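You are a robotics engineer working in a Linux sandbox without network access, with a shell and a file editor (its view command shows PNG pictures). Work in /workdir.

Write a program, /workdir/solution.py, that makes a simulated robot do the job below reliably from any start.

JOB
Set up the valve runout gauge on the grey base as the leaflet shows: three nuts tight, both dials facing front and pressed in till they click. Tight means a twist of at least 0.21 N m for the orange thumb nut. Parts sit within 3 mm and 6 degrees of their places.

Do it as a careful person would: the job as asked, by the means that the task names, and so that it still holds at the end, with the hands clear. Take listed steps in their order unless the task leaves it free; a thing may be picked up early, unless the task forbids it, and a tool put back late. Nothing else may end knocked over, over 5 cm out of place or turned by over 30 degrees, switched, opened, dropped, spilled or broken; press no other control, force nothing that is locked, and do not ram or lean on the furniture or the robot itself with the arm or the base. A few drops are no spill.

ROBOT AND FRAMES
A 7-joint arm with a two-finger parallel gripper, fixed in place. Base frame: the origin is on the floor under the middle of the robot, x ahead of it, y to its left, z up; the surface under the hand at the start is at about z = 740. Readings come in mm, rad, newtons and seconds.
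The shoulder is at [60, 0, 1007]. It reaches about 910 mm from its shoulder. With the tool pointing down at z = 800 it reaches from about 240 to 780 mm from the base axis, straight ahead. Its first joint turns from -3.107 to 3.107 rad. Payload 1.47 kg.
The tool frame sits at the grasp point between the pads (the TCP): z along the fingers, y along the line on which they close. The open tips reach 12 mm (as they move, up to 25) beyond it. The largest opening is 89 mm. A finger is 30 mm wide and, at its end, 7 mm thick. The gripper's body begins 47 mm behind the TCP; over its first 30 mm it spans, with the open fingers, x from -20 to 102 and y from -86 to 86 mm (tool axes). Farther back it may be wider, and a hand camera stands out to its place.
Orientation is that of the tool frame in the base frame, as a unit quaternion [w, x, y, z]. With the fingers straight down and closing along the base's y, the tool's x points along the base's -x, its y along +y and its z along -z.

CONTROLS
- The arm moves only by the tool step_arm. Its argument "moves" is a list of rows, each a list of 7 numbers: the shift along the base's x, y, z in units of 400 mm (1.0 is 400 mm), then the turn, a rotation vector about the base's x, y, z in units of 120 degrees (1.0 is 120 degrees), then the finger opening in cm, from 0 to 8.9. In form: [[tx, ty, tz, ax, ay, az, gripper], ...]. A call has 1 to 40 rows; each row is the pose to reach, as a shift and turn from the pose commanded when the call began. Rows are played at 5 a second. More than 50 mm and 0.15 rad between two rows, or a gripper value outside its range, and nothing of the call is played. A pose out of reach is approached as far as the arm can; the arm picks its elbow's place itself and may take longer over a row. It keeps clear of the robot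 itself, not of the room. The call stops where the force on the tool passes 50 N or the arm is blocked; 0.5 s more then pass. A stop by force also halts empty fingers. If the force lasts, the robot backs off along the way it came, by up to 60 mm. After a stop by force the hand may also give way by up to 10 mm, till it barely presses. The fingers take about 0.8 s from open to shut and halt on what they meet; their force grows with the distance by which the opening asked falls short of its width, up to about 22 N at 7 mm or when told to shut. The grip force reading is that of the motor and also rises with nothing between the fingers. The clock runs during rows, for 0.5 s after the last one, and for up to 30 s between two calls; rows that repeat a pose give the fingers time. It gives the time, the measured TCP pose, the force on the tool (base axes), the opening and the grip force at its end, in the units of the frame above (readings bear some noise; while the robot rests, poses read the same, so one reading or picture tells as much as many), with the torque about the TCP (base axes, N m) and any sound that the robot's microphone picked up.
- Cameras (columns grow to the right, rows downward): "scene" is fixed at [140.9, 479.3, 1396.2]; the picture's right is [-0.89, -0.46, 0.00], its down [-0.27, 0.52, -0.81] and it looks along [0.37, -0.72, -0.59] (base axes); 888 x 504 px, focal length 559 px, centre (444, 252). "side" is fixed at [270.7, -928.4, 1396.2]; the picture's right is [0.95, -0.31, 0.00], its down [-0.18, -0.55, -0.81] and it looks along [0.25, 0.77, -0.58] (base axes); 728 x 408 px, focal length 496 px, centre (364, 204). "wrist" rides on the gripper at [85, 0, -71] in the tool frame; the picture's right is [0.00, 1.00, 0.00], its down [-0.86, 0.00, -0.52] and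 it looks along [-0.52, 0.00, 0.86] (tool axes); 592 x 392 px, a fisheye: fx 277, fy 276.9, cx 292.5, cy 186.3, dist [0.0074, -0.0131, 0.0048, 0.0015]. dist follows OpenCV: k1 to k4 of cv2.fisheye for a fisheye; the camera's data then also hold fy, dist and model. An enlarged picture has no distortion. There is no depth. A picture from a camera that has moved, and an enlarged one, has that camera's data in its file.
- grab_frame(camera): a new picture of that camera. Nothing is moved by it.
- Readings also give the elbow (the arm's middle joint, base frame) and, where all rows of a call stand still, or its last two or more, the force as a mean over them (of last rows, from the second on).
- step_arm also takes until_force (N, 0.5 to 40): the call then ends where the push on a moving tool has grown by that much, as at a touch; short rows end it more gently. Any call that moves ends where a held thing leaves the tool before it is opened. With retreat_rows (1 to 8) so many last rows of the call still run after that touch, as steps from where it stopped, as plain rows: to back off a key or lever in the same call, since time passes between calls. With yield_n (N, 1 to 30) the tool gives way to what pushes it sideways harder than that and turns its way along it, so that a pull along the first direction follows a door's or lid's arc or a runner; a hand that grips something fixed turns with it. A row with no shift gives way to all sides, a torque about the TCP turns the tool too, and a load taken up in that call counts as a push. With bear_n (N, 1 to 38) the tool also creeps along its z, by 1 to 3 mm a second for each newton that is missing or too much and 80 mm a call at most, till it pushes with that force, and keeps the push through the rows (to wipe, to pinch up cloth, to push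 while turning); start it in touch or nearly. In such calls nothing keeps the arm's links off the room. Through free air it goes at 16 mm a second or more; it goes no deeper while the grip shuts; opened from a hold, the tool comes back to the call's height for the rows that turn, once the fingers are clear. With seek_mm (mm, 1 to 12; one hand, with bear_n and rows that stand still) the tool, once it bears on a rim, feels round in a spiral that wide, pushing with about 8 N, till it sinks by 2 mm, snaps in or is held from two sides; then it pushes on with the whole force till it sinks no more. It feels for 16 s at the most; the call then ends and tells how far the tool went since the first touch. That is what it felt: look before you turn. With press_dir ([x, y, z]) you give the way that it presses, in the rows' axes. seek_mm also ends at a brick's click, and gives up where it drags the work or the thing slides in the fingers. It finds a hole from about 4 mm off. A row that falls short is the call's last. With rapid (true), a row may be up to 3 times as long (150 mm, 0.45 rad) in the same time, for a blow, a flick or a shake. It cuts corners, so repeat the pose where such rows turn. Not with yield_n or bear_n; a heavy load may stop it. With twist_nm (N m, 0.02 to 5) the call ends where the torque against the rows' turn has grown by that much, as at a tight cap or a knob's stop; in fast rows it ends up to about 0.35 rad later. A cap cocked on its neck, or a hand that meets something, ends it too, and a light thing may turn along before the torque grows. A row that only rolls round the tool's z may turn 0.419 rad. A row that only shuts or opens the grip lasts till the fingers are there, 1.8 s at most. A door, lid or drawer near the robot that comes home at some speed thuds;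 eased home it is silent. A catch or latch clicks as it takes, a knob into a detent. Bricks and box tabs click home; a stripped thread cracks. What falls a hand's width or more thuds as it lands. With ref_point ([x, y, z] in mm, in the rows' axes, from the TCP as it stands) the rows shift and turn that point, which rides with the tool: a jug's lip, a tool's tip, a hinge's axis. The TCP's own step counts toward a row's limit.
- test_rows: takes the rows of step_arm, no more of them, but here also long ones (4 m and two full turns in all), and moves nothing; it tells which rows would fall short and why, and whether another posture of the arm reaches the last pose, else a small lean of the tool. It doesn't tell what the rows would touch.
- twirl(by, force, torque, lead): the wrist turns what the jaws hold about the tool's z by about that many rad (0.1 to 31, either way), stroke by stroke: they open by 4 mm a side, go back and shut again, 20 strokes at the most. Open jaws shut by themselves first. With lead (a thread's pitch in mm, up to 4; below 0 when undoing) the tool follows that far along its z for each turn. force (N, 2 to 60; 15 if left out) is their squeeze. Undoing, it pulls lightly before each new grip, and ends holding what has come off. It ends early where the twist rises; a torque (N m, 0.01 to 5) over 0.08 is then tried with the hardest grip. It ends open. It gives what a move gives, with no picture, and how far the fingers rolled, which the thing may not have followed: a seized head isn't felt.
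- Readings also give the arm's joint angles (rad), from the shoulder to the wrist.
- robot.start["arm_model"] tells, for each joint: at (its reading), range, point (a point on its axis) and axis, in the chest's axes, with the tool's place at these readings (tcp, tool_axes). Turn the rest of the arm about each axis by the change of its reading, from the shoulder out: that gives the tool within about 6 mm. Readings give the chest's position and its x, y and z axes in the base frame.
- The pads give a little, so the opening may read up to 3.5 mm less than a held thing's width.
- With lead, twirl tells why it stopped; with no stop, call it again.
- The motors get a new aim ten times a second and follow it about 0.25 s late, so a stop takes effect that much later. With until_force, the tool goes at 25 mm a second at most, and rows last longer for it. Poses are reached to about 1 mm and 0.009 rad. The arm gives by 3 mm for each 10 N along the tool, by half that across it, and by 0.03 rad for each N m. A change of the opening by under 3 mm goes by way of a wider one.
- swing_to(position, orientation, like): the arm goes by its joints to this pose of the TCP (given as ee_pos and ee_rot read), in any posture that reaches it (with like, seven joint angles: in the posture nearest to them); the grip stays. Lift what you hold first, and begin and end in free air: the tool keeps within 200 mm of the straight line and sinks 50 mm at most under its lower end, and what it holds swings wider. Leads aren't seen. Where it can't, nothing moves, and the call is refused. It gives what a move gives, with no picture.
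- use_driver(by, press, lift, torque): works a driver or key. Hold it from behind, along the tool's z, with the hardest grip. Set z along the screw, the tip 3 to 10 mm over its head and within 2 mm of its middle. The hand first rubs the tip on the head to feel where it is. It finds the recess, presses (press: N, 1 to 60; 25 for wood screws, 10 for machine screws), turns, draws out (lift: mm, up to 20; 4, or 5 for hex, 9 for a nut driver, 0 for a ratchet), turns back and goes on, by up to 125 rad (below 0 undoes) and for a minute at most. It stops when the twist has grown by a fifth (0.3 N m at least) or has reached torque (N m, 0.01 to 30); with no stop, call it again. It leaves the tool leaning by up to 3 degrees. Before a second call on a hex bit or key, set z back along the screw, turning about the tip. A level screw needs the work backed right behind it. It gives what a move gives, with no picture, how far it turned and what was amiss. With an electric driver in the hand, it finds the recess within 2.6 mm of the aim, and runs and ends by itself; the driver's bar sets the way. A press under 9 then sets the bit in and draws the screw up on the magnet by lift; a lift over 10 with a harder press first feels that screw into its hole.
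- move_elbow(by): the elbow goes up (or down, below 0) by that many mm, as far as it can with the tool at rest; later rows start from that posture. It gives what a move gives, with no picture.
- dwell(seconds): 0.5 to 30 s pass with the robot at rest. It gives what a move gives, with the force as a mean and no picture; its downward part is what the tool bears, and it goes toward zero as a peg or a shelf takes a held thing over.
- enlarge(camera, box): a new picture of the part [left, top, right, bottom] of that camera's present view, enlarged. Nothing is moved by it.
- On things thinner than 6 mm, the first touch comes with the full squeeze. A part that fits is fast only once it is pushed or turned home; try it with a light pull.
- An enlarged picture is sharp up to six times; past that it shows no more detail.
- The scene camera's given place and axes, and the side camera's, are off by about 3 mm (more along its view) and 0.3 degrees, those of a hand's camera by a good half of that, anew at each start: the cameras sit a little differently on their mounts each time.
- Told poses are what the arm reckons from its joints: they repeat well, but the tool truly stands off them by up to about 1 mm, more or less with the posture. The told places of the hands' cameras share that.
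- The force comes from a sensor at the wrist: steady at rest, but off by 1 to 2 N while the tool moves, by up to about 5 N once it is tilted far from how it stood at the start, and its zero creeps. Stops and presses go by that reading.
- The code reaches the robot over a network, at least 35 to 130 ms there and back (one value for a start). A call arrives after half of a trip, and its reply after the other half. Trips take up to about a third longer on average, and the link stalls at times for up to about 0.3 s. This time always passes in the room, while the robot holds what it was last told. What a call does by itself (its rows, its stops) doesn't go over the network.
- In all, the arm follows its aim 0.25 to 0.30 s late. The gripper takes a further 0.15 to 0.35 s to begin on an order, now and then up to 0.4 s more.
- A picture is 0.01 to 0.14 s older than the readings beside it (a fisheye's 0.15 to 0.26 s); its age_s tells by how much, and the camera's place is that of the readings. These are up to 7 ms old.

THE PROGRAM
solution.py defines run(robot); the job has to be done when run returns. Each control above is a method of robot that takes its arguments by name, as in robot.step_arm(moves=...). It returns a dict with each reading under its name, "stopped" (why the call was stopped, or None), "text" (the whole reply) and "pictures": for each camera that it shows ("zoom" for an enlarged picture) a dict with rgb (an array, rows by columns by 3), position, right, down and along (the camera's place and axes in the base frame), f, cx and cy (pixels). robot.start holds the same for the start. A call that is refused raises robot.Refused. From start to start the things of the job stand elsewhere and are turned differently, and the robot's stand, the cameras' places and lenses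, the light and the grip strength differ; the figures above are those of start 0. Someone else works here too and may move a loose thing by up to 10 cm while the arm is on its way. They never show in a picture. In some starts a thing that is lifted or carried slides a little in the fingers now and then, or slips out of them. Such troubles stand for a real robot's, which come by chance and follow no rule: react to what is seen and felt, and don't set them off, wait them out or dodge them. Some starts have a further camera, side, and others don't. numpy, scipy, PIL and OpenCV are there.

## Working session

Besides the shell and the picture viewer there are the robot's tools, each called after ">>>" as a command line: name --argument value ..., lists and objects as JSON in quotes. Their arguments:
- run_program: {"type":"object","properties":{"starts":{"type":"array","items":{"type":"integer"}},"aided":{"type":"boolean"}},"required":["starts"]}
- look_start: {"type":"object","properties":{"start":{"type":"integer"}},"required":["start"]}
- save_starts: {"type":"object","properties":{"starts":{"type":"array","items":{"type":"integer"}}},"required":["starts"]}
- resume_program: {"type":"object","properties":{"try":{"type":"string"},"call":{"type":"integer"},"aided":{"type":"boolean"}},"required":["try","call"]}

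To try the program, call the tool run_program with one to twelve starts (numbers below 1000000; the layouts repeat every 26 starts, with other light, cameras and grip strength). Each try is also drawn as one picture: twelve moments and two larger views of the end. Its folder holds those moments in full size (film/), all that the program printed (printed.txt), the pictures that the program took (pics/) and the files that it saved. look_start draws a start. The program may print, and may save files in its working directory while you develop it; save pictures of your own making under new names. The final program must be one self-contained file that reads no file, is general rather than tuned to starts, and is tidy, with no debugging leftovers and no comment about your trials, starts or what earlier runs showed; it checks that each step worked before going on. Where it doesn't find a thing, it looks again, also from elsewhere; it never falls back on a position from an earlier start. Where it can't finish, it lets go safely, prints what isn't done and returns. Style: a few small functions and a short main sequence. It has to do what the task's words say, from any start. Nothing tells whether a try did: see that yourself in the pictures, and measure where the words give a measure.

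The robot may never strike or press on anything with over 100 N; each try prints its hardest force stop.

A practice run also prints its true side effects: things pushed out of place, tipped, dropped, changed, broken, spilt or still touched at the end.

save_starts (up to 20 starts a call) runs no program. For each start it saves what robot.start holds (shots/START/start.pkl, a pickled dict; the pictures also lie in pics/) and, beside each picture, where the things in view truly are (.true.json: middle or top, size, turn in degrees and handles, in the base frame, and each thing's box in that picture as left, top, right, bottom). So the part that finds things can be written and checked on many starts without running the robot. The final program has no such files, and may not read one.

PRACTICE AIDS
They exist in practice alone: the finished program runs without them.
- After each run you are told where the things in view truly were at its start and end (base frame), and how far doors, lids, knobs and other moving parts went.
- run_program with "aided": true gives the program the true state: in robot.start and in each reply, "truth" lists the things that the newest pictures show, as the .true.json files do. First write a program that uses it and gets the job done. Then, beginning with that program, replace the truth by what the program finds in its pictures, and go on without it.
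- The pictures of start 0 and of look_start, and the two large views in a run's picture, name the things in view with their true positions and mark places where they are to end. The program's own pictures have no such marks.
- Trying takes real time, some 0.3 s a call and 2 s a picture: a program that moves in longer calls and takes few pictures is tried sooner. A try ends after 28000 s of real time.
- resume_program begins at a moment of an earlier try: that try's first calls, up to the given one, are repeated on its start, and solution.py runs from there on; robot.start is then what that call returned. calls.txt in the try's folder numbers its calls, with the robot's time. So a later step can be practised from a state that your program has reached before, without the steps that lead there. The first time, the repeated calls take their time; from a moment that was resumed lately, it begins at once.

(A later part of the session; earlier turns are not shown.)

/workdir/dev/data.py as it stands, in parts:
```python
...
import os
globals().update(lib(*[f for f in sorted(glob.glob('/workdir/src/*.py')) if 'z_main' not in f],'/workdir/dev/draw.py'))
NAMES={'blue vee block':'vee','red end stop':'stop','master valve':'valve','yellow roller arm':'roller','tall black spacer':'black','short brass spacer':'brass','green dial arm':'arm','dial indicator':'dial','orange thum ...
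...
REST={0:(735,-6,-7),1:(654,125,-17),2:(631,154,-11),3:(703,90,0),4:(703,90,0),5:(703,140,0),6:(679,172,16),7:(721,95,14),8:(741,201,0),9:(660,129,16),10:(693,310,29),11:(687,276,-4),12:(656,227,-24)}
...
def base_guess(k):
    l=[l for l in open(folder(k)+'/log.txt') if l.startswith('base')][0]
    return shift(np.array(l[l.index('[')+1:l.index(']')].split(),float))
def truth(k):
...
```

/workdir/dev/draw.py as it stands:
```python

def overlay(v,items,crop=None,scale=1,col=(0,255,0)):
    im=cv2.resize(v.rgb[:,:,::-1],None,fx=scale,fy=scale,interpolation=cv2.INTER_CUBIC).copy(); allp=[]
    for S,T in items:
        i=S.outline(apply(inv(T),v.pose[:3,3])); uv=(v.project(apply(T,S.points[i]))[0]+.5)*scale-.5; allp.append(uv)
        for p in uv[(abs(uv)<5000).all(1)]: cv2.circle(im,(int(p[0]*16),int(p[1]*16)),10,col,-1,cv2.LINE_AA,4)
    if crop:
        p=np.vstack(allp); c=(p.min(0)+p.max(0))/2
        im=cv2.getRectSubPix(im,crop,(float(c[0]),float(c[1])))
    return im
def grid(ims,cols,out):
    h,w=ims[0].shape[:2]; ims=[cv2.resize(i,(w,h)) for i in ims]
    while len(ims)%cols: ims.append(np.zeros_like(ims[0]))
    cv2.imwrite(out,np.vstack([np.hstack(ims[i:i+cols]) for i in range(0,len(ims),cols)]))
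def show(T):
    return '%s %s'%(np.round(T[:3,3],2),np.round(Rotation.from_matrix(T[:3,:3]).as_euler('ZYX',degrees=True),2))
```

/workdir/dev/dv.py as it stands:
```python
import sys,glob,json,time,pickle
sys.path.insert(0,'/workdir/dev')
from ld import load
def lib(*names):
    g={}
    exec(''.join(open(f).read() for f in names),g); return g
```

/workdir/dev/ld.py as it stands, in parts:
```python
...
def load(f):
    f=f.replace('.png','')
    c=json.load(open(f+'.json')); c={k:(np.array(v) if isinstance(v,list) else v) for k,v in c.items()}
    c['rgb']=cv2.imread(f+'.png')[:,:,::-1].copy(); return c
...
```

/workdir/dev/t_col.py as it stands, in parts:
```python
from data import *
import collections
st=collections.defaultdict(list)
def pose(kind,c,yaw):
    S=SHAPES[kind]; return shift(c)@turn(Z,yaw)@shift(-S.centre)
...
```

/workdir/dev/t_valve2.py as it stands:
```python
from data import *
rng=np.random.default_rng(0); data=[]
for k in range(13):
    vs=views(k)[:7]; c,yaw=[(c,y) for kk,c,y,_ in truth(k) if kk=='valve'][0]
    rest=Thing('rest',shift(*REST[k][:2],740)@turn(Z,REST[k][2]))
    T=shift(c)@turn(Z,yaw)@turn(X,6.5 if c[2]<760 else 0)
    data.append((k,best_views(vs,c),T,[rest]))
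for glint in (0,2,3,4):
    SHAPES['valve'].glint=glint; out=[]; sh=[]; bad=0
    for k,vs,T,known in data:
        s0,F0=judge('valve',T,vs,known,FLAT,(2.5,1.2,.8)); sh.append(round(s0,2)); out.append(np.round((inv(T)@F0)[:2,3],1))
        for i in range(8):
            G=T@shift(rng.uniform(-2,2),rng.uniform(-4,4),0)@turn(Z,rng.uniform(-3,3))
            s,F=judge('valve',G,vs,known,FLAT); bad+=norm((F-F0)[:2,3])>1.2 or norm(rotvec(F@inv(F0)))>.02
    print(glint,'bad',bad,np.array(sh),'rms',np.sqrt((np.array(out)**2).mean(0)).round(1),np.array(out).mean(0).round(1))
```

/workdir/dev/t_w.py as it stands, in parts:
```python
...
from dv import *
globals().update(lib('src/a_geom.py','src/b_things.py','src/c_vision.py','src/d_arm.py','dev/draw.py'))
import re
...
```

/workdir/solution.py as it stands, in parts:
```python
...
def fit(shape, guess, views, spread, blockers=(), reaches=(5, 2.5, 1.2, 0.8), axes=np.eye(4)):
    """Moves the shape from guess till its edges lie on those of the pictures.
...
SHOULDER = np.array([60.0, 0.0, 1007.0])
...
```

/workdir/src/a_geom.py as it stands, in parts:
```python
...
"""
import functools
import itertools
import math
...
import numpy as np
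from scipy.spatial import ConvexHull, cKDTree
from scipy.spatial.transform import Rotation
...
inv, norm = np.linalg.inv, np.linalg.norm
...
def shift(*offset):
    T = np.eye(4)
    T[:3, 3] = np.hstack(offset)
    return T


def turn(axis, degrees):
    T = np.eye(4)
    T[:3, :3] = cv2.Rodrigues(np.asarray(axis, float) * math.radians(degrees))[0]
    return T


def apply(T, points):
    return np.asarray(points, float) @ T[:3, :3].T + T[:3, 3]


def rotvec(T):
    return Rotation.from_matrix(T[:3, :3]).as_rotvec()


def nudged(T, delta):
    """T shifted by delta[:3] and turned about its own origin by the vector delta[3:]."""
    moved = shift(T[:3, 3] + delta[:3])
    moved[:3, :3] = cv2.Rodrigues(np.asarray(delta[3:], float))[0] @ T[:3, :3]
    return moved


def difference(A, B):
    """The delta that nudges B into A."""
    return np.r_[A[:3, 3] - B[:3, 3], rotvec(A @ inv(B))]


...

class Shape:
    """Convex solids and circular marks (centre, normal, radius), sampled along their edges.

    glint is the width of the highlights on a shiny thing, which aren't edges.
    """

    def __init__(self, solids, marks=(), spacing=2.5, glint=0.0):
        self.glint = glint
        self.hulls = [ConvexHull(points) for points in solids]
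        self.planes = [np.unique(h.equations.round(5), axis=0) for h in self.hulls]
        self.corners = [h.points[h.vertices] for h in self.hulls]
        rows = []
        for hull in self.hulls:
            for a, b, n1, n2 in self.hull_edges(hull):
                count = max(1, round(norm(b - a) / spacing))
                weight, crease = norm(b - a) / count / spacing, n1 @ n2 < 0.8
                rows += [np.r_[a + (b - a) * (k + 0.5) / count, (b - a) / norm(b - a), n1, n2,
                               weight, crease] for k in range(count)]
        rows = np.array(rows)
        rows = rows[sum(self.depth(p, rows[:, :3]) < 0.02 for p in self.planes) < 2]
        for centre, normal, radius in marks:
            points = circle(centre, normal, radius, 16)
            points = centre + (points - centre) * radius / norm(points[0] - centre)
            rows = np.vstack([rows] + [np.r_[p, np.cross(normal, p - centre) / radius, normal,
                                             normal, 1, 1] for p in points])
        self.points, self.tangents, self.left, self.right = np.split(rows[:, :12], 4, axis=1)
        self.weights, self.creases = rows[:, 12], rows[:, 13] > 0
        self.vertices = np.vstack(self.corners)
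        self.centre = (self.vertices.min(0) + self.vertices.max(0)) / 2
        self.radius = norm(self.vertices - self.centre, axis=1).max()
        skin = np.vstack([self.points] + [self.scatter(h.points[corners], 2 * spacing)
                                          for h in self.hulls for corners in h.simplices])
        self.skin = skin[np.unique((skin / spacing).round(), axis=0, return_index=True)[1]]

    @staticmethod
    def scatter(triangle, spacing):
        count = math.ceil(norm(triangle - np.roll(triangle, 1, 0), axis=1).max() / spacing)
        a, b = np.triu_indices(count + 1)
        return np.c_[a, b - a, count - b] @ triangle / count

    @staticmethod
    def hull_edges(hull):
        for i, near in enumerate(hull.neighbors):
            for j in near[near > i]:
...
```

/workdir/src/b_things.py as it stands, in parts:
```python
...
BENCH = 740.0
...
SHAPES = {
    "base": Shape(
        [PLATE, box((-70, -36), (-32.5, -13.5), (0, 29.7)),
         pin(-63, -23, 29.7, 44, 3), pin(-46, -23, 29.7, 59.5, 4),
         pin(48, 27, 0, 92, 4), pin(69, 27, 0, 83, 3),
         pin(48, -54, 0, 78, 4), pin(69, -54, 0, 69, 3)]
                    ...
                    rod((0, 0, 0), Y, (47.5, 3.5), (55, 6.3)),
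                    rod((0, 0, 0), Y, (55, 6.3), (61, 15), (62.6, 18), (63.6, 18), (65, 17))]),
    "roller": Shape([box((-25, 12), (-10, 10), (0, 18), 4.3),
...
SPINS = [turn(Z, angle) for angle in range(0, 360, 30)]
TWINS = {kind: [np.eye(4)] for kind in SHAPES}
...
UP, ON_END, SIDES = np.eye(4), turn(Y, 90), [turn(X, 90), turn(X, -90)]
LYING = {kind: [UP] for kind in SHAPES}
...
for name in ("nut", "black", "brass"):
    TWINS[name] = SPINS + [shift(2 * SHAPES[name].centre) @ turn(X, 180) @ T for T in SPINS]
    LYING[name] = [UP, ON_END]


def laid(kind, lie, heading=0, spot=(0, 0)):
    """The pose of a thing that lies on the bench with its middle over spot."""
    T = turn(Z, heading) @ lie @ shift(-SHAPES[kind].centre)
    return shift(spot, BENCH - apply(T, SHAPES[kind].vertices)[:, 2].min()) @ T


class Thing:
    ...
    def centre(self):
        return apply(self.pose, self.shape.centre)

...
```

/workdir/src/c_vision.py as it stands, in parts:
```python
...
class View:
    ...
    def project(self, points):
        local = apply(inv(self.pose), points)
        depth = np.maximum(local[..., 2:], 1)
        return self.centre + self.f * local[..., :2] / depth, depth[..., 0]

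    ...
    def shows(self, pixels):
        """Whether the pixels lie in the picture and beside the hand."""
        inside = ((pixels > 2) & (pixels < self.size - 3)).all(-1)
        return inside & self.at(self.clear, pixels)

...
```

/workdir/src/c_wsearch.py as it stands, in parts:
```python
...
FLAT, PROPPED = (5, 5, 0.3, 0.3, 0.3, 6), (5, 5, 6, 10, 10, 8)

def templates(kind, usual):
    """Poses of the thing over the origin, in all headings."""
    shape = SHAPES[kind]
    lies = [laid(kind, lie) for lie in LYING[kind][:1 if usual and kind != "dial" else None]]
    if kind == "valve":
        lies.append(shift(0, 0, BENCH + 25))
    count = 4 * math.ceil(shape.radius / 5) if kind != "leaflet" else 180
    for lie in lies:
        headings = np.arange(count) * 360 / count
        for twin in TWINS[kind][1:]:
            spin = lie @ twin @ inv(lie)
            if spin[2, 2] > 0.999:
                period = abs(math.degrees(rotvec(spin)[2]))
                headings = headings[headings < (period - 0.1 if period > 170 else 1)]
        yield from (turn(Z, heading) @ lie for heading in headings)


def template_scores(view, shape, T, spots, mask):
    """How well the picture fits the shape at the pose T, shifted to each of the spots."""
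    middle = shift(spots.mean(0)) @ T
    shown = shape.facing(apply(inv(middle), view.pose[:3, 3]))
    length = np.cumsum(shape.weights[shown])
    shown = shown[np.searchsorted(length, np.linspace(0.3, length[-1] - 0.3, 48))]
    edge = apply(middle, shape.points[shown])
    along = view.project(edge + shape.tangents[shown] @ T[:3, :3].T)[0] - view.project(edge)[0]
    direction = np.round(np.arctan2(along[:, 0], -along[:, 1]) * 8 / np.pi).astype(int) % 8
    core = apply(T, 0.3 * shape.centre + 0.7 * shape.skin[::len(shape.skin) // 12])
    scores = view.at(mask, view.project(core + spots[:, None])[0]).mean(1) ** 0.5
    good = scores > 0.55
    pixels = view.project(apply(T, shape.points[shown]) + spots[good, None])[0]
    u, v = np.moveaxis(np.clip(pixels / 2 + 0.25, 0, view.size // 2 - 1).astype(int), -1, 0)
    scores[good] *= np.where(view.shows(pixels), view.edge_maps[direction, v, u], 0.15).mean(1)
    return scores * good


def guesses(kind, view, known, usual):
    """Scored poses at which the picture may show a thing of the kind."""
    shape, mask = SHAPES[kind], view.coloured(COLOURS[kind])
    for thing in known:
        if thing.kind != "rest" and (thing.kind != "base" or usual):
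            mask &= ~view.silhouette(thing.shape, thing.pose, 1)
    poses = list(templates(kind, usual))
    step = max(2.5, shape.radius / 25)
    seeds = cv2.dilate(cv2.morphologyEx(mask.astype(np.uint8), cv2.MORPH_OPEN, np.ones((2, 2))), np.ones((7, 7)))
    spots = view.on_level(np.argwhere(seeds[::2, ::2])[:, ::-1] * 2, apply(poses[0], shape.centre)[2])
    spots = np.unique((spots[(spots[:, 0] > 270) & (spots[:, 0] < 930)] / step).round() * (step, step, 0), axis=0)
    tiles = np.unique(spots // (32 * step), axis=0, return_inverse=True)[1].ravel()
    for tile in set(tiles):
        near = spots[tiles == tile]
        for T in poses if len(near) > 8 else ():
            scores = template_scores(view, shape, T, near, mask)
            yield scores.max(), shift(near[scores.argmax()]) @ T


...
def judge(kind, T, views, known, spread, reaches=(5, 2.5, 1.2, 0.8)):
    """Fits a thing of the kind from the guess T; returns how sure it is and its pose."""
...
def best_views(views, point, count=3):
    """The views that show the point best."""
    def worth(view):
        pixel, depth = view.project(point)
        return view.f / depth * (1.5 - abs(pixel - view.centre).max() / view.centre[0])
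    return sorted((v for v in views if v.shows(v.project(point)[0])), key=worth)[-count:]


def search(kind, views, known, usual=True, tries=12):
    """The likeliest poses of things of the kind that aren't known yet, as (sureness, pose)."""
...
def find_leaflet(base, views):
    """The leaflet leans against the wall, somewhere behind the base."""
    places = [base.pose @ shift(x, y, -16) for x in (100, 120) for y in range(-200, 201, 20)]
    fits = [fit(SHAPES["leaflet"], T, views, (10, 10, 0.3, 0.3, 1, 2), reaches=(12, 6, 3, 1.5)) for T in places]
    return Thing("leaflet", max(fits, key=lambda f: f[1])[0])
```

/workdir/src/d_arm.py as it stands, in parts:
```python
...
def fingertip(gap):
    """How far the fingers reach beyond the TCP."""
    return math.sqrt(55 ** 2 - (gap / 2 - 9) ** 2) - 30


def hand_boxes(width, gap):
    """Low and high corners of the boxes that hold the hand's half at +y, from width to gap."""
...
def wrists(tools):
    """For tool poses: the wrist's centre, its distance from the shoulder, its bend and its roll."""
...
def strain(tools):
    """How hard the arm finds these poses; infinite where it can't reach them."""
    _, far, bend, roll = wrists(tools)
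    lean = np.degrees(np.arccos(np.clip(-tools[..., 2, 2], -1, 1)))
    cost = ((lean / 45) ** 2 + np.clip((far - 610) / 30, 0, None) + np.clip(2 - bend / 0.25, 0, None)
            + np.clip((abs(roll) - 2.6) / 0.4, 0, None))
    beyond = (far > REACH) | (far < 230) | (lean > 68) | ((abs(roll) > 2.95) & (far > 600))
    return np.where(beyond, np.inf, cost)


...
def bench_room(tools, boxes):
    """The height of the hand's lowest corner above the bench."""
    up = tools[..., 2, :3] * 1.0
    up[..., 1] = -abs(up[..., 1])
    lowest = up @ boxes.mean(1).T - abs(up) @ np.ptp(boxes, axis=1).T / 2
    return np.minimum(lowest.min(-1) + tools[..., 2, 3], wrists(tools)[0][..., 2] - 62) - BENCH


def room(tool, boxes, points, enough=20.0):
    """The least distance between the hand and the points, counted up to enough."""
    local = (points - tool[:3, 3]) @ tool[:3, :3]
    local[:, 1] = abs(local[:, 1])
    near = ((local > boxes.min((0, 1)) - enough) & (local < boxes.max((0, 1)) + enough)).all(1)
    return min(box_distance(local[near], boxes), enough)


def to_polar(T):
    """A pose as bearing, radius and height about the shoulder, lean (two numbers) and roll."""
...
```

```bash
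cd /workdir && python3 - <<'EOF'
s=open('src/a_geom.py').read()
s=s.replace("from scipy.spatial import ConvexHull, cKDTree","from scipy.optimize import least_squares\nfrom scipy.spatial import ConvexHull, cKDTree")
open('src/a_geom.py','w').write(s)
s=open('src/b_things.py').read()
s=s.replace("(63.6, 18), (65, 17))]),","(63.6, 18), (65, 17))], glint=3),")
open('src/b_things.py','w').write(s)
EOF
cat >> src/c_wsearch.py <<'EOF'


def calibrate(base, views):
    """Finds how the hand camera sits off its told place, from views of the base from several sides."""
    corners = apply(base.pose, base.shape.corners[0][::8])
    views = [v for v in views if v.shows(v.project(corners)[0]).mean() > 0.7]
    middle = shift(base.shape.centre)
    sightings = [inv(v.pose) @ fit(base.shape, base.pose, [v], (5, 5, 5, 1, 1, 1))[0] @ middle for v in views]

    def misfits(guess):
        mount, pose = nudged(np.eye(4), guess[:6]), nudged(base.pose, guess[6:])
        misses = [difference(v.told @ mount @ seen, pose @ middle) for v, seen in zip(views, sightings)]
        return np.r_[np.ravel(misses / np.repeat([0.6, 0.005], 3)),
                     guess[:6] / (2, 2, 4, 0.003, 0.003, 0.003),
                     (pose[2, 3] - BENCH - 16) / 0.3, pose[2, :2] / 0.0005]

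    best = least_squares(misfits, np.zeros(12), loss="soft_l1", x_scale="jac").x
    base.pose = nudged(base.pose, best[6:])
    return nudged(np.eye(4), best[:6])
EOF
cat >> dev/data.py <<'EOF'
def calibrated(k):
    vs=views(k); base=Thing('base',base_guess(k)); M=calibrate(base,vs[1:])
    for v in vs: v.pose=v.told@M
    return vs,base,M
EOF
cat > dev/t_cal.py <<'EOF'
from data import *
for k in range(13):
    vs,base,M=calibrated(k)
    errs=[]
    for kind,c,yaw,tilt in truth(k):
        if kind in('nut','vee','arm','stop'):
            T=shift(c)@turn(Z,yaw)@shift(-SHAPES[kind].centre)
            s,F=judge(kind,T,best_views(vs[:7],c),[],FLAT); errs.append(np.r_[(apply(F,SHAPES[kind].centre)-c)[:2],s])
    errs=np.array(errs)
    res=[difference(fit(base.shape,base.pose,[v],(5,5,5,1,1,1))[0],base.pose)[:3] for v in vs[7:]]
    print(k,M[:3,3].round(1),np.degrees(rotvec(M)).round(2),show(base.pose),'err',errs.mean(0).round(2),errs[:,:2].std(0).round(1),'res',abs(np.array(res)).max(0).round(1))
EOF
cd dev; time python3 t_cal.py; sed -i 's/vs=views(k)\[:7\]/vs=calibrated(k)[0][:7]/; s/for glint in (0,2,3,4)/for glint in (0,3)/' t_valve2.py; python3 t_valve2.py
```

```text
0 [ 0.4  0.5 -3.2] [-0.05 -0.08 -0.02] [ 677.25 -175.72  755.96] [-0.07  0.   -0.  ] err [-0.59  0.24  0.97] [0.3 0.3] res [0.1 0.2 0.3]
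1 [-0.2 -0.6  1.7] [ 0.03 -0.04  0.02] [676.92 -76.06 756.  ] [-0.12  0.   -0.  ] err [-1.1  -0.58  0.98] [0.4 0.4] res [0.2 0.1 0.4]
2 [-0.9 -1.1 -2.5] [ 0.16 -0.07 -0.  ] [678.01 -24.53 755.96] [-0.01 -0.    0.  ] err [0.01 1.65 0.99] [0.3 0.3] res [0.4 0.1 0.4]
3 [-2.2 -0.3  0.8] [ 0.18 -0.01  0.02] [677.41 -76.05 755.98] [0.09 0.   0.  ] err [-0.34 -0.1   0.98] [0.3 0.4] res [0.3 0.2 0.6]
4 [ 0.3 -0.1 -2.8] [-0.08 -0.02  0.02] [678.36 -76.36 755.99] [ 0.11  0.   -0.  ] err [0.6  0.31 0.98] [0.4 0.3] res [0.  0.1 0.4]
5 [ 0.7 -0.4 -4.7] [ 0.04 -0.07 -0.02] [679.   -25.   755.96] [ 0.26 -0.    0.  ] err [1.62 0.65 0.98] [0.7 0.4] res [0.1 0.1 0.2]
6 [ 0.2 -0.9 -0.8] [ 0.11 -0.11 -0.06] [677.04 -27.65 755.96] [0.09 0.   0.  ] err [-0.18 -0.85  0.96] [0.5 0.4] res [1.6 2.4 0. ]
7 [-0.1 -0.2 -3.3] [0.12 0.07 0.01] [678.92 -76.07 755.95] [-0.09 -0.    0.  ] err [ 1.   -0.2   0.99] [0.5 0.3] res [0.3 0.1 0.2]
8 [-0.5 -1.  -0.8] [ 0.04 -0.14 -0.03] [678.33  23.71 755.97] [-0.1 -0.   0. ] err [ 0.61 -0.77  0.98] [0.3 0.2] res [0.4 0.2 0.3]
9 [ 1.7 -1.2 -0.8] [0.23 0.03 0.  ] [679.56 -25.69 755.98] [-0.05 -0.    0.  ] err [ 1.79 -0.49  0.99] [0.5 0.4] res [0.3 0.3 0.6]
10 [ 0.4 -0.6 -1. ] [ 0.23 -0.   -0.  ] [677.35 124.03 755.96] [ 0.19  0.   -0.01] err [-0.75 -1.15  0.97] [0.2 0.5] res [0.3 0.1 0.4]
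11 [-1.6 -0.5 -4.2] [ 0.09 -0.05  0.  ] [677.49 123.12 755.96] [0.06 0.   0.  ] err [-0.5  -1.05  0.97] [0.3 0.2] res [0.1 0.3 0.3]
12 [-0.7  1.1 -2. ] [ 0.1  -0.01 -0.02] [677.15  24.24 755.96] [-0.02  0.01  0.  ] err [-0.14 -0.01  0.97] [0.4 0.4] res [0.1 0.3 0.4]
0 bad 13 [0.63 0.67 0.6  0.88 0.72 0.89 0.68 0.8  0.7  0.82 0.62 0.77 0.86] rms [1.4 0.9] [ 0.1 -0.5]
3 bad 3 [0.65 0.64 0.6  0.86 0.72 0.87 0.73 0.78 0.75 0.85 0.69 0.76 0.82] rms [1.3 1. ] [-0.  -0.5]
real	0m17.693s
user	0m23.125s
sys	0m0.501s
```

```bash
cd /workdir && python3 - <<'EOF'
s=open('src/a_geom.py').read()
old=s[s.index("        skin = np.vstack([self.points]"):s.index("    @staticmethod\n    def scatter")]
new='''        faces = np.vstack([self.scatter(h.points[corners], 2 * spacing)
                           for h in self.hulls for corners in h.simplices])
        self.skin = np.vstack([thinned(self.points, spacing), thinned(faces, 2 * spacing)])

'''
s=s.replace(old,new)
s=s.replace('''class Shape:''','''def thinned(points, spacing):
    return points[np.unique((points / spacing).round(), axis=0, return_index=True)[1]]


class Shape:''')
s=s.replace("import functools\n","import collections\nimport functools\n")
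open('src/a_geom.py','w').write(s)
EOF
cat > src/e_plan.py <<'EOF'


# ---------------------------------------------------------------- planning grips and hand-overs

SPARE = 10.0        # how much wider than a thing the fingers open
HOVER = 60.0        # how far short of a grip the hand stops to look
HAND_OVER = 4.0     # the cost of setting a thing down and taking it again

# Where the pads may bear: closing axis, width, and the middle and half sides of the patch.
PINCHES = {
    "vee": [(Y, 14, (0, 0, 14), (22, 0, 13)), (X, 44, (0, 0, 15), (0, 7, 15))],
    "stop": [(X, 44, (0, 0, 13), (0, 7, 11)), (Y, 23, (0, 0, 26), (2, 0, 2))],
    "valve": [(X, 7, (0, 9, 0), (0, 30, 0))],
    "roller": [(Y, 20, (-3, 0, 9), (12, 0, 9))],
    "arm": [(Y, 22, (-15, 0, 7), (38, 0, 7))],
    "nut": [(Y, 28, (0, 0, 8), (0, 0, 8))],
    "black": [(Y, 20, (0, 0, 44), (0, 0, 22))],
    "brass": [(Y, 20, (0, 0, 32), (0, 0, 20))],
    "dial": [(Y, 42, (-2, 0, 0), (6, 0, 0)), (X, 17, (0, 0, 0), (0, 10, 10))]}

# A place for a thing: its pose, the thing it belongs to, and how far it slides in from above.
Place = collections.namedtuple("Place", "pose owner lift")
Grips = collections.namedtuple("Grips", "poses widths costs")


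@functools.lru_cache(None)
def grips(kind):
    """All good tool poses for holding a thing of the kind, in the thing's frame."""
    found = []
    for axis, width, middle, half in PINCHES[kind]:
        patch = np.array(list(itertools.product(*(np.linspace(-h, h, h + 1) for h in half)))) + middle
        tip, boxes = fingertip(width), hand_boxes(width, width + SPARE)
        for roll, angle in itertools.product((0, 180), range(0, 360, 15)):
            facing = shift(middle) @ turn(axis, angle) @ turn(Z, roll + 90 * axis[0])
            for bite, offset in itertools.product(np.arange(-7, 24, 3), (0, -5, 5, -10, 10)):
                tool = facing @ shift(offset, 0, bite - tip)
                x, _, z = apply(inv(tool), patch).T
                depth = np.minimum(16 - abs(x), 19.5 - abs(z - tip + 19.5))
                if depth.max() > 4 and room(tool, boxes, SHAPES[kind].skin, 3) > 2:
                    borne = patch[depth > 0]
                    cost = (6 / (2 + norm(borne.std(0))) + norm(borne.mean(0) - middle) / 12
                            + max(0, 9 - depth.max()) / 3 + abs(offset) / 30)
                    found.append((tool, width, cost))
    return Grips(*map(np.array, zip(*found)))


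def tightness(gap, least):
    return np.where(gap < least, np.inf, np.clip((least + 3.5 - gap) / 2.5, 0, None) ** 2)


def access(kind, ways, place, points, least=1.0):
    """For each of the grips: its cost with the thing at the place, and the tool's pose for it."""
    tools = place.pose @ np.array(TWINS[kind])[:, None] @ ways.poses
    cost = np.maximum(strain(tools), strain(shift(0, 0, place.lift + 5) @ tools)) + ways.costs
    if kind == "nut" and place.lift:
        off_axis = norm(apply(inv(place.pose), tools[..., :3, 3])[..., :2], axis=-1)
        cost[(tools[..., 2, 2] > -0.995) | (off_axis > 2.5)] = np.inf
    points = points[norm(points - place.pose[:3, 3], axis=1) < 380]
    for width in set(ways.widths):
        boxes = hand_boxes(width, width + SPARE)
        cost += np.where(ways.widths == width, tightness(bench_room(tools, boxes), least + 0.5), 0)
        boxes[:, 0, 2] -= HOVER
        for i, j in np.argwhere((cost < 14) & (ways.widths == width)):
            cost[i, j] += tightness(room(tools[i, j], boxes, points, 5), least)
    cost[cost >= 14] = np.inf
    usable = np.isfinite(cost)
    cost[usable] += tightness(cKDTree(points).query(wrists(tools[usable])[0])[0], 66)
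    return cost.min(0), tools[cost.argmin(0), np.arange(len(ways.poses))]


def resting_places(thing, scene):
    """Places where the thing may be set down for a while: on the free bench, or in the holder."""
    points = cKDTree(scene.points(thing)[:, :2])
    spots = np.mgrid[380:640:10, -280:281:10].reshape(2, -1).T + (0, scene.base.centre[1])
    free = np.minimum(points.query(spots)[0], 120)
    spot = spots[np.argmax(free - abs(norm(spots - SHOULDER[:2], axis=1) - 450) / 6)]
    lies = LYING[thing.kind][:1 if thing.kind == "valve" else 3 if thing.kind in ("arm", "roller") else 2]
    places = [Place(shift(spot, 0) @ T, None, 0) for lie in lies
              for T in headings(thing.kind, laid(thing.kind, lie), 12)]
    for holder in scene.of_kind("holder") if thing.kind == "dial" else ():
        for hole in (holder.pose @ shift(0, y, 71) for y in (-34, 34)):
            if all(norm(other.centre - hole[:3, 3]) > 40 for other in scene.others(thing, holder)):
                places += [Place(hole @ spin, holder, 36) for spin in SPINS]
    return places


def plan(thing, seat, scene):
    """The first step on the easiest way to the seat, or to any resting place if seat is None.

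    Returns the grip's width, the tool's pose for taking the thing, and where it is set down.
    """
    kind, ways, points = thing.kind, grips(thing.kind), scene.points(thing)
    take, tools = access(kind, ways, Place(thing.pose, None, 0), points)
    places, left = [seat] if seat else [], np.zeros(1)
    options = [access(kind, ways, place, points) for place in places]
    if not seat or min(take + options[0][0]) > min(options[0][0]) + min(take) + HAND_OVER:
        places += resting_places(thing, scene)
        options += [access(kind, ways, place, points) for place in places[len(options):]]
        table = np.array([cost for cost, _ in options])
        left = np.r_[0, np.full(len(places) - 1, np.inf if seat else 0)]
        for _ in range(4 if seat else 0):
            left[1:] = (table[1:] + (table + left[:, None]).min(0)).min(1) + HAND_OVER
    total = np.array([cost for cost, _ in options]) + left[:, None] + take
    if not np.isfinite(total.min()):
        return None
    where, way = np.unravel_index(total.argmin(), total.shape)
    pose = options[where][1][way] @ inv(ways.poses[way]) @ inv(inv(thing.pose) @ tools[way] @ inv(ways.poses[way]))
    log("plan", kind, "total %.1f take %.1f" % (total.min(), take[way]), "to", where, "w", ways.widths[way], "polar", np.degrees(to_polar(tools[way])[3:]).round(), np.degrees(to_polar(options[where][1][way])[3:]).round(), "grip", ways.poses[way][:3, 3].round())  # DEV
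    return ways.widths[way], tools[way], places[where]._replace(pose=pose)


class Scene:
    """What is known to be on the bench."""

    def __init__(self, base):
        self.base, self.things, self.clutter = base, [base], np.zeros((0, 3))

    def of_kind(self, kind):
        return [thing for thing in self.things if thing.kind == kind]

    def others(self, *left_out):
        return [thing for thing in self.things if thing not in left_out]

    def points(self, *left_out):
        return np.vstack([self.clutter] + [thing.skin for thing in self.others(*left_out)])
EOF
python3 - <<'EOF'
s=open('/workdir/src/c_wsearch.py').read()
old=s[s.index("def templates("):s.index("def template_scores")]
new='''def headings(kind, T, count):
    """The pose T turned to count headings, less those that look alike."""
    angles = np.arange(count) * 360 / count
    for twin in TWINS[kind][1:]:
        spin = T @ twin @ inv(T)
        if spin[2, 2] > 0.999:
            angles = angles[angles < (179.9 if spin[0, 0] < -0.999 else 1)]
    return [turn(Z, angle) @ T for angle in angles]


def templates(kind, usual):
    """Poses in which a thing of the kind may lie over the origin."""
    lies = [laid(kind, lie) for lie in LYING[kind][:1 if usual and kind != "dial" else None]]
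    lies += [shift(0, 0, BENCH + 25)] if kind == "valve" else []
    return [T for lie in lies for T in headings(kind, lie, 4 * math.ceil(SHAPES[kind].radius / 5))]


'''
s=s.replace(old,new).replace("poses = list(templates(kind, usual))","poses = templates(kind, usual)")
open('/workdir/src/c_wsearch.py','w').write(s)
s=open('/workdir/src/b_things.py').read()
s+='''

# The seats in the leaflet's order: kind, place on the base, and how far the thing slides in.
SEATS = [
    ("stop", (0, -115, 0), 12), ("vee", (0, -80, 0), 12), ("vee", (0, 0, 0), 12),
    ("valve", (0, -37.5, 26), 10), ("roller", (-46, -23, 29.7), 30), ("nut", (-46, -23, 47.7), 12),
    ("black", (48, 27, 0), 92), ("brass", (48, -54, 0), 78),
    ("arm", (48, -54, 52), 26), ("arm", (48, 27, 66), 26),
    ("nut", (48, -54, 66), 12), ("nut", (48, 27, 80), 12),
    ("dial", (0, -54, 91), 36), ("dial", (0, 27, 105), 36)]
'''
open('/workdir/src/b_things.py','w').write(s)
s=open('/workdir/dev/data.py').read()
s=s.replace("globals().update(lib(*[f for f in sorted(glob.glob('/workdir/src/*.py')) if 'z_main' not in f],'/workdir/dev/draw.py'))","LIB=lib(*[f for f in sorted(glob.glob('/workdir/src/*.py')) if 'z_main' not in f],'/workdir/dev/draw.py'); LIB['log']=print; globals().update(LIB)")
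open('/workdir/dev/data.py','w').write(s)
EOF
cat > dev/mkscenes.py <<'EOF'
from data import *
# scenes from truth + fits, cached for planner tests
out={}
for k in range(13):
    vs,base,M=calibrated(k); known=[base,find_leaflet(base,vs[:7])]
    known.append(Thing('holder',search('holder',vs[:7],known)[0][1])); known.append(Thing('rest',shift(*REST[k][:2],740)@turn(Z,REST[k][2])))
    for kind,c,yaw,tilt in truth(k):
        if kind in('holder','rest','dial'): continue
        known.append(Thing(kind,shift(c)@turn(Z,yaw)@turn(X,6.5 if kind=='valve' and c[2]<760 else 0)@shift(-SHAPES[kind].centre)))
    for kind,c,yaw,tilt in truth(k):
        if kind!='dial': continue
        v=best_views(vs[:7],c); res=[]
        for lie in LYING['dial']:
            for h in range(0,360,90):
                T=laid('dial',lie,yaw+h,c[:2]); T[2,3]+=c[2]-apply(T,SHAPES['dial'].centre)[2]
                for a in ((0,) if tilt==90 else (-12,0,12)):
                    G=T@shift(0,0,-16)@turn(Y,a)@shift(0,0,16)
                    res.append(judge('dial',G,v,known,FLAT if tilt==90 else PROPPED))
        s,T=max(res,key=lambda r:r[0]); known.append(Thing('dial',T)); print(k,'dial %.2f'%s,(known[-1].centre-c).round(),T[2,:3].round(2),end=' | ')
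    out[k]=[(t.kind,t.pose) for t in known]; print(len(known))
pickle.dump(out,open('/workdir/dev/scenes.pkl','wb'))
EOF
cd dev; time python3 mkscenes.py
```

```text
0 dial 0.97 [-0. -0. -0.] [ 1. -0.  0.] | 0 dial 0.93 [-0.  0.  0.] [-1.  0. -0.] | 18
1 dial 0.95 [-2.  0. -0.] [-1.  0.  0.] | 1 dial 0.96 [-1. -1.  0.] [-1.  0. -0.] | 18
2 dial 0.95 [-0.  2. -0.] [-1. -0. -0.] | 2 dial 0.94 [ 1.  1. -0.] [-1. -0.  0.] | 18
3 dial 0.91 [-1. -1.  0.] [-1. -0. -0.] | 3 dial 0.97 [-0. -0. -0.] [-1. -0. -0.] | 18
4 dial 0.97 [ 1. -1.  0.] [-1. -0. -0.] | 4 dial 0.93 [-0. -1.  0.] [-1.  0. -0.] | 18
5 dial 0.95 [ 3. -0.  0.] [-1. -0.  0.] | 5 dial 0.93 [ 2.  0. -0.] [-1. -0.  0.] | 18
6 dial 0.96 [ 0. -2.  0.] [-1. -0. -0.] | 6 dial 0.95 [ 0. -1. -0.] [-1.  0. -0.] | 18
7 dial 0.99 [ 1. -0.  0.] [1. 0. 0.] | 7 dial 0.72 [ 1. -0.  0.] [ 0.11 -0.95  0.3 ] | 18
8 dial 0.95 [ 0. -0. -0.] [-1. -0.  0.] | 8 dial 0.94 [ 1. -0.  0.] [-0.99  0.04 -0.13] | 18
9 dial 0.96 [ 2. -0. -0.] [-1. -0. -0.] | 9 dial 0.95 [ 1. -0. -0.] [-1. -0.  0.] | 18
10 dial 0.95 [-1. -1. -0.] [-1. -0. -0.] | 10 dial 0.94 [ 1. -1.  0.] [-1. -0. -0.] | 18
11 dial 0.96 [-0. -0.  0.] [-1. -0. -0.] | 11 dial 0.91 [ 0. -1.  1.] [-0.99  0.06 -0.13] | 18
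12 dial 0.94 [ 1. -0.  0.] [-1.  0. -0.] | 12 dial 0.95 [-0. -0.  0.] [ 0.93 -0.25 -0.26] | 18
real	0m54.924s
user	0m58.296s
sys	0m0.303s
```

```bash
cd /workdir && ls src dev
cat > dev/t_plan.py <<'EOF'
from data import *
scenes=pickle.load(open('/workdir/dev/scenes.pkl','rb'))
last=['']
def log(*a): last[0]=' '.join(map(str,a[2:]))
LIB['log']=log
verbose=len(sys.argv)==2
for k in map(int,sys.argv[1:]):
    things=[Thing(*x) for x in scenes[k]]; scene=Scene(things[0]); scene.things=things; t0=time.time(); out=f'{k}: '
    for kind,at,lift in SEATS:
        seat=Place(scene.base.pose@shift(at),scene.base,lift)
        thing=min((t for t in scene.of_kind(kind) if not t.seated),key=lambda t:norm(t.centre-seat.pose[:3,3]))
        out+=kind
        for n in range(5):
            t=time.time(); p=plan(thing,seat,scene)
            if p is None: out+=' NONE'; break
            if verbose: print(kind,last[0],'%.1fs'%(time.time()-t))
            thing.pose=p[2].pose; out+=' '+last[0].split()[1]+('' if p[2].owner is scene.base else 'H' if p[2].owner else 'P')
            if p[2].owner is scene.base: break
        thing.pose=seat.pose; thing.seated=True; out+=' | '
    print(out,round(time.time()-t0))
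EOF
cd dev; time python3 t_plan.py 0
```

```text
dev:
build.sh
data.py
draw.py
dv.py
ld.py
lib0.py
lib1.py
m_gather.py
mkscenes.py
mont.py
opt.py
scenes.pkl
shapes0.py
t_cal.py
t_col.py
t_hand.py
t_leaf.py
t_mount.py
t_search.py
t_valve.py
t_valve2.py
t_w.py

src:
a_geom.py
b_things.py
c_vision.py
c_wsearch.py
d_arm.py
e_plan.py
f_hand.py
stop total 1.7 take 0.9 to 0 w 44 polar [   0.    0. -122.] [-0.  0. 65.] grip [ 0.  0. 28.] 3.1s
vee total 2.6 take 1.4 to 0 w 44 polar [ -0.   0. 137.] [-0.  0. 67.] grip [  0. -10.  27.] 4.9s
vee total 1.4 take 0.7 to 0 w 14 polar [ -0.   0. -30.] [ -0.   0. -16.] grip [-0.  0. 31.] 4.0s
valve total 1.8 take 0.9 to 0 w 7 polar [-0.  0. 97.] [-0.  0. 72.] grip [ 0.  9. 17.] 5.1s
roller total 1.8 take 1.0 to 0 w 20 polar [  0.  -0. -79.] [ -0.   0. -19.] grip [-3.  0. 29.] 1.3s
nut total 12.1 take 3.0 to 1 w 28 polar [  1. -15.  -4.] [ 15.   0. -90.] grip [-1.  0. 31.] 3.7s
nut total 3.0 take 1.8 to 0 w 28 polar [ -0.  -0. -60.] [ -0.   0. -19.] grip [  0.   0. -12.] 1.4s
black total 6.5 take 3.6 to 0 w 20 polar [  3. -45.  -4.] [ 10. -44. -13.] grip [-13.  -0.  50.] 11.1s
brass total 3.1 take 1.5 to 0 w 20 polar [ -23.  -19. -130.] [ 23. -19. 130.] grip [-11.   0.  42.] 24.2s
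arm total 2.0 take 0.8 to 0 w 22 polar [-0. -0. 83.] [ -0.   0. -19.] grip [-15.   0.  30.] 1.2s
arm total 1.7 take 0.9 to 0 w 22 polar [  0.  -0. -73.] [ -0.   0. -13.] grip [-15.   0.  30.] 0.5s
nut total 4.7 take 2.7 to 0 w 28 polar [  0.   0. 133.] [ -0.   0. -19.] grip [  0.   0. -12.] 1.3s
nut total 12.5 take 2.6 to 1 w 28 polar [-14. -27.  27.] [ 30.   0. -90.] grip [ -3.   0. -17.] 3.6s
nut total 3.2 take 1.8 to 0 w 28 polar [-0.  0. 30.] [ -0.   0. -13.] grip [  0.   0. -12.] 1.4s
dial total 14.2 take 5.5 to 45 w 42 polar [-16. -42.  22.] [44. 11. 76.] grip [20.  0.  8.] 19.6s
dial total 1.1 take 0.5 to 0 w 17 polar [ -0.  -0. -12.] [  -0.    0. -110.] grip [ 0.  0. 14.] 1.7s
dial total 5.8 take 2.4 to 0 w 42 polar [-26.  14. -61.] [ 14. -58. -14.] grip [-23.  -0.   1.] 18.0s
0: stop 1.7 | vee 2.6 | vee 1.4 | valve 1.8 | roller 1.8 | nut 12.1P 3.0 | black 6.5 | brass 3.1 | arm 2.0 | arm 1.7 | nut 4.7 | nut 12.5P 3.2 | dial 14.2H 1.1 | dial 5.8 |  106
real	1m47.338s
user	1m47.207s
sys	0m0.093s
```

```bash
cd /workdir && python3 - <<'EOF'
s=open('src/e_plan.py').read()
old=s[s.index("def access("):s.index("def resting_places")]
new='''def prospects(kind, ways, place):
    """The tool's poses and their costs on an empty bench, for each twin and grip at the place."""
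    tools = place.pose @ np.array(TWINS[kind])[:, None] @ ways.poses
    cost = np.where(tools[..., 2, 2] < -0.37, ways.costs, np.inf)
    if kind == "nut" and place.lift:
        off_axis = norm(apply(inv(place.pose), tools[..., :3, 3])[..., :2], axis=-1)
        cost[(tools[..., 2, 2] > -0.995) | (off_axis > 2.5)] = np.inf
    for width in set(ways.widths):
        some = np.isfinite(cost) & (ways.widths == width)
        cost[some] += tightness(bench_room(tools[some], hand_boxes(width, width + SPARE)), 1.5)
    some = np.isfinite(cost)
    cost[some] += np.maximum(strain(tools[some]), strain(shift(0, 0, place.lift + 5) @ tools[some]))
    return tools, cost


def surroundings(points, centre):
    """The points near centre, thinned out where only the bulk of the hand can come."""
    far = norm(points - centre, axis=1)
    return np.vstack([points[far < 70], thinned(points[(far >= 70) & (far < 380)], 7)])


def crowding(tool, width, points, least=1.0):
    """The cost of the hand's nearness to the points, on its way in along the tool's z."""
    boxes = hand_boxes(width, width + SPARE)
    boxes[:, 0, 2] -= HOVER
    boxes[5:] += np.array([-2, 2])[:, None]
    cost = tightness(room(tool, boxes, points, 5), least)
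    return cost + tightness(norm(points - wrists(tool)[0], axis=1).min(initial=99), 66) if cost < 9 else np.inf


def cheapest_chain(table, ends):
    """The cheapest way from place 0 to one of the ends, as its cost and a list of (place, grip)."""
    left = np.where(ends, 0, np.inf)
    for _ in range(4 if len(table) > 2 else 1):
        onward = table + left[:, None]
        onward[0] = np.inf
        totals = table + onward.min(0)
        left = np.where(ends, 0, totals.min(1) + HAND_OVER)
    chain, place = [], 0
    while np.isfinite(left[0]) and not ends[place]:
        way = totals[place].argmin()
        chain += [(place, way), (onward[:, way].argmin(), way)]
        place = chain[-1][0]
    return left[0], chain


def first_step(kind, ways, places, ends, points):
    """Plans from the first of the places to an end, testing for room only what the plan uses.

    Returns the cost, the grip's width, the tool's pose for taking the thing and where it goes.
    """
    tools, costs = map(np.array, zip(*(prospects(kind, ways, place) for place in places)))
    table, tested, near = costs.min(1), set(), {}
    while True:
        cost, chain = cheapest_chain(table, np.array(ends))
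        chain = [(place, costs[place, :, way].argmin(), way) for place, way in chain]
        if tested.issuperset(chain):
            break
        for place, twin, way in set(chain) - tested:
            if place not in near:
                near[place] = surroundings(points, apply(places[place].pose, SHAPES[kind].centre))
            costs[place, twin, way] += crowding(tools[place, twin, way], ways.widths[way], near[place])
            table[place, way] = costs[place, :, way].min()
        tested.update(chain)
    if not chain:
        return Step(np.inf, None, None, None)
    take, give = tools[chain[0]], tools[chain[1]]
    place = places[chain[1][0]]._replace(pose=give @ inv(take) @ places[0].pose)
    log("plan", kind, "%.1f" % cost, "steps", len(chain) // 2, "tested", len(tested), "w", ways.widths[chain[0][2]], "polar", np.degrees(to_polar(take)[3:]).round(), np.degrees(to_polar(give)[3:]).round(), "grip", ways.poses[chain[0][2]][:3, 3].round())  # DEV
    return Step(cost, ways.widths[chain[0][2]], take, place)


'''
s=s.replace(old,new)
old=s[s.index("def plan("):s.index("class Scene")]
new='''def plan(thing, seat, scene, ways=None):
    """The first step of the easiest way to the seat, or to a resting place if seat is None."""
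    ways, points, here = ways or grips(thing.kind), scene.points(thing), Place(thing.pose, None, 0)
    if seat:
        step = first_step(thing.kind, ways, [here, seat], [False, True], points)
        if step.cost < 2 * HAND_OVER + 4:
            return step
    places = [here] + [seat] * bool(seat) + resting_places(thing, scene)
    ends = [place is seat if seat else place is not here for place in places]
    return first_step(thing.kind, ways, places, ends, points)


'''
s=s.replace(old,new)
s=s.replace('''Grips = collections.namedtuple("Grips", "poses widths costs")''','''Grips = collections.namedtuple("Grips", "poses widths costs")
Step = collections.namedtuple("Step", "cost width tool place")''')
s=s.replace("np.arange(-7, 24, 3), (0, -5, 5, -10, 10)","(-7, -4, -1, 2, 5, 8, 11, 15, 20), (0, -5, 5, -10, 10)")
open('src/e_plan.py','w').write(s)
s=open('src/b_things.py').read()
s=s.replace('''    TWINS[name] = SPINS + [shift(2 * SHAPES[name].centre) @ turn(X, 180) @ T for T in SPINS]
    LYING[name] = [UP, ON_END]
''','''    TWINS[name], LYING[name] = SPINS, [UP, ON_END]
''')
open('src/b_things.py','w').write(s)
s=open('src/d_arm.py').read()
s=s.replace("(lean / 45) ** 2","(lean / 38) ** 2")
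open('src/d_arm.py','w').write(s)
s=open('dev/t_plan.py').read()
s=s.replace("if p is None:","if p.place is None:").replace("p[2]","p.place").replace("last[0].split()[1]","'%.0f'%(p.cost-4)")
open('dev/t_plan.py','w').write(s)
EOF
cd dev; time python3 t_plan.py 0; (python3 t_plan.py 1 2 3 4 5 6 > /tmp/a.txt & python3 t_plan.py 7 8 9 10 11 12 > /tmp/b.txt; wait; cat /tmp/a.txt /tmp/b.txt)
```

```text
stop 5.7 steps 1 tested 2 w 44 polar [   0.    0. -122.] [-0.  0. 65.] grip [ 0.  0. 28.] 0.7s
vee 6.6 steps 1 tested 178 w 44 polar [ -0.   0. 137.] [-0.  0. 67.] grip [  0. -10.  27.] 0.8s
vee 5.4 steps 1 tested 2 w 14 polar [ -0.   0. -30.] [ -0.   0. -16.] grip [-0.  0. 31.] 0.0s
valve 5.8 steps 1 tested 74 w 7 polar [-0.  0. 97.] [-0.  0. 72.] grip [ 0.  9. 17.] 0.4s
roller 5.8 steps 1 tested 2 w 20 polar [  0.  -0. -79.] [ -0.   0. -19.] grip [-3.  0. 29.] 0.6s
nut 16.2 steps 2 tested 9 w 28 polar [  1. -15.  -4.] [ 15.   0. -90.] grip [-1.  0. 31.] 0.4s
nut 7.0 steps 1 tested 7 w 28 polar [  0.  -0. 120.] [ -0.   0. -19.] grip [-0.  0. 28.] 0.0s
black 11.3 steps 1 tested 43 w 20 polar [  3. -45.  -4.] [ 10. -44. -13.] grip [-13.  -0.  50.] 0.6s
brass 7.5 steps 1 tested 992 w 20 polar [ -23.  -19. -130.] [ 23. -19. 130.] grip [-11.   0.  42.] 1.4s
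arm 6.0 steps 1 tested 2 w 22 polar [-0. -0. 83.] [ -0.   0. -19.] grip [-15.   0.  30.] 0.5s
arm 5.7 steps 1 tested 2 w 22 polar [  0.  -0. -73.] [ -0.   0. -13.] grip [-15.   0.  30.] 0.0s
nut 8.7 steps 1 tested 8 w 28 polar [ -0.   0. 133.] [ -0.   0. -19.] grip [-0.  0. 28.] 0.0s
nut 16.9 steps 2 tested 10 w 28 polar [-14. -27.  27.] [-26.  15. 120.] grip [ 3.  0. 33.] 0.1s
nut 7.2 steps 1 tested 8 w 28 polar [   0.    0. -120.] [ -0.   0. -13.] grip [-0.  0. 28.] 0.0s
dial 19.0 steps 2 tested 7 w 42 polar [-16. -42.  22.] [44. 11. 76.] grip [20.  0.  8.] 1.2s
dial 5.1 steps 1 tested 2 w 17 polar [ -0.  -0. -12.] [  -0.    0. -110.] grip [ 0.  0. 14.] 0.0s
dial 10.6 steps 1 tested 2 w 42 polar [-26.  14. -61.] [ 14. -58. -14.] grip [-23.  -0.   1.] 0.0s
0: stop 2 | vee 3 | vee 1 | valve 2 | roller 2 | nut 12P 3 | black 7 | brass 4 | arm 2 | arm 2 | nut 5 | nut 13P 3 | dial 15H 1 | dial 7 |  7
1: stop 2 | vee 2 | vee 1 | valve 2 | roller NONE | nut 3 | black 4 | brass 4 | arm 2 | arm 2 | nut 3 | nut 3 | dial 15P 7 | dial NONE |  8
2: stop 2 | vee 2 | vee 2 | valve 2 | roller 2 | nut 3 | black 4 | brass 3 | arm 3 | arm 2 | nut 3 | nut 3 | dial 8 | dial 8 |  2
3: stop 2 | vee 2 | vee 1 | valve 3 | roller 2 | nut 11P 3 | black 4 | brass 4 | arm 2 | arm 3 | nut 12P 3 | nut 3 | dial 7 | dial 8 |  3
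4: stop 2 | vee 2 | vee 2 | valve 13P 3 | roller 2 | nut 4 | black 4 | brass 4 | arm 2 | arm 2 | nut 3 | nut 12P 3 | dial 7 | dial 8 |  3
5: stop 2 | vee 2 | vee 1 | valve 17P 3 | roller 2 | nut 3 | black 4 | brass 3 | arm 2 | arm 2 | nut 3 | nut 11P 3 | dial NONE | dial 7 |  3
6: stop 2 | vee 3 | vee 1 | valve 2 | roller 2 | nut 3 | black 4 | brass 3 | arm 2 | arm 2 | nut 3 | nut 3 | dial 7 | dial 9 |  3
7: stop 2 | vee 6 | vee 1 | valve 2 | roller 2 | nut 3 | black 4 | brass 4 | arm 2 | arm 2 | nut 4 | nut 11P 3 | dial 4 | dial 14H 1 |  9
8: stop 5 | vee 2 | vee 2 | valve 3 | roller 2 | nut 3 | black 4 | brass 4 | arm 3 | arm 2 | nut 3 | nut 11P 3 | dial 14P 7 | dial 7 |  3
9: stop 2 | vee 2 | vee 1 | valve 2 | roller 2 | nut 3 | black 4 | brass 3 | arm 2 | arm 3 | nut 3 | nut 4 | dial 7 | dial 7 |  3
10: stop 2 | vee 2 | vee 8 | valve 2 | roller 2 | nut 3 | black 4 | brass 3 | arm 2 | arm 3 | nut 3 | nut 12P 3 | dial 7 | dial 16P 7 |  3
11: stop 2 | vee 2 | vee 2 | valve 2 | roller 11P 2 | nut 3 | black 4 | brass 3 | arm 2 | arm 2 | nut 3 | nut 12P 3 | dial 7 | dial NONE |  3
12: stop 2 | vee 2 | vee 12 | valve 2 | roller 2 | nut 3 | black 4 | brass 3 | arm 2 | arm 2 | nut 4 | nut 3 | dial 16H 1 | dial 8 |  3
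real	0m8.186s
user	0m8.091s
sys	0m0.192s
```

```bash
cd /workdir && cat > dev/t_dbg.py <<'EOF'
from data import *
scenes=pickle.load(open('/workdir/dev/scenes.pkl','rb'))
things=[Thing(*x) for x in scenes[5]]; scene=Scene(things[0]); scene.things=things
for t in things:
    if t.kind in('holder','dial','rest'): print(t.kind,show(t.pose),t.centre.round())
EOF
cd dev; python3 t_dbg.py; python3 -c "
import cv2
im=cv2.imread(sorted(__import__('glob').glob('/workdir/runs/009_start5/pics/*zoom.png'))[1]); cv2.imwrite('/tmp/r.png',im[:420])"
```

```text
holder [ 526.   -315.48  740.06] [33.62  0.07 -0.08] [ 526. -315.  763.]
rest [703. 140. 740.] [0. 0. 0.] [703. 140. 754.]
dial [ 579.25 -289.34  748.63] [ 42.75  89.98 -57.23] [ 582. -305.  749.]
dial [ 423.64 -137.79  748.57] [-99.43  89.99 -12.66] [ 423. -122.  749.]
```

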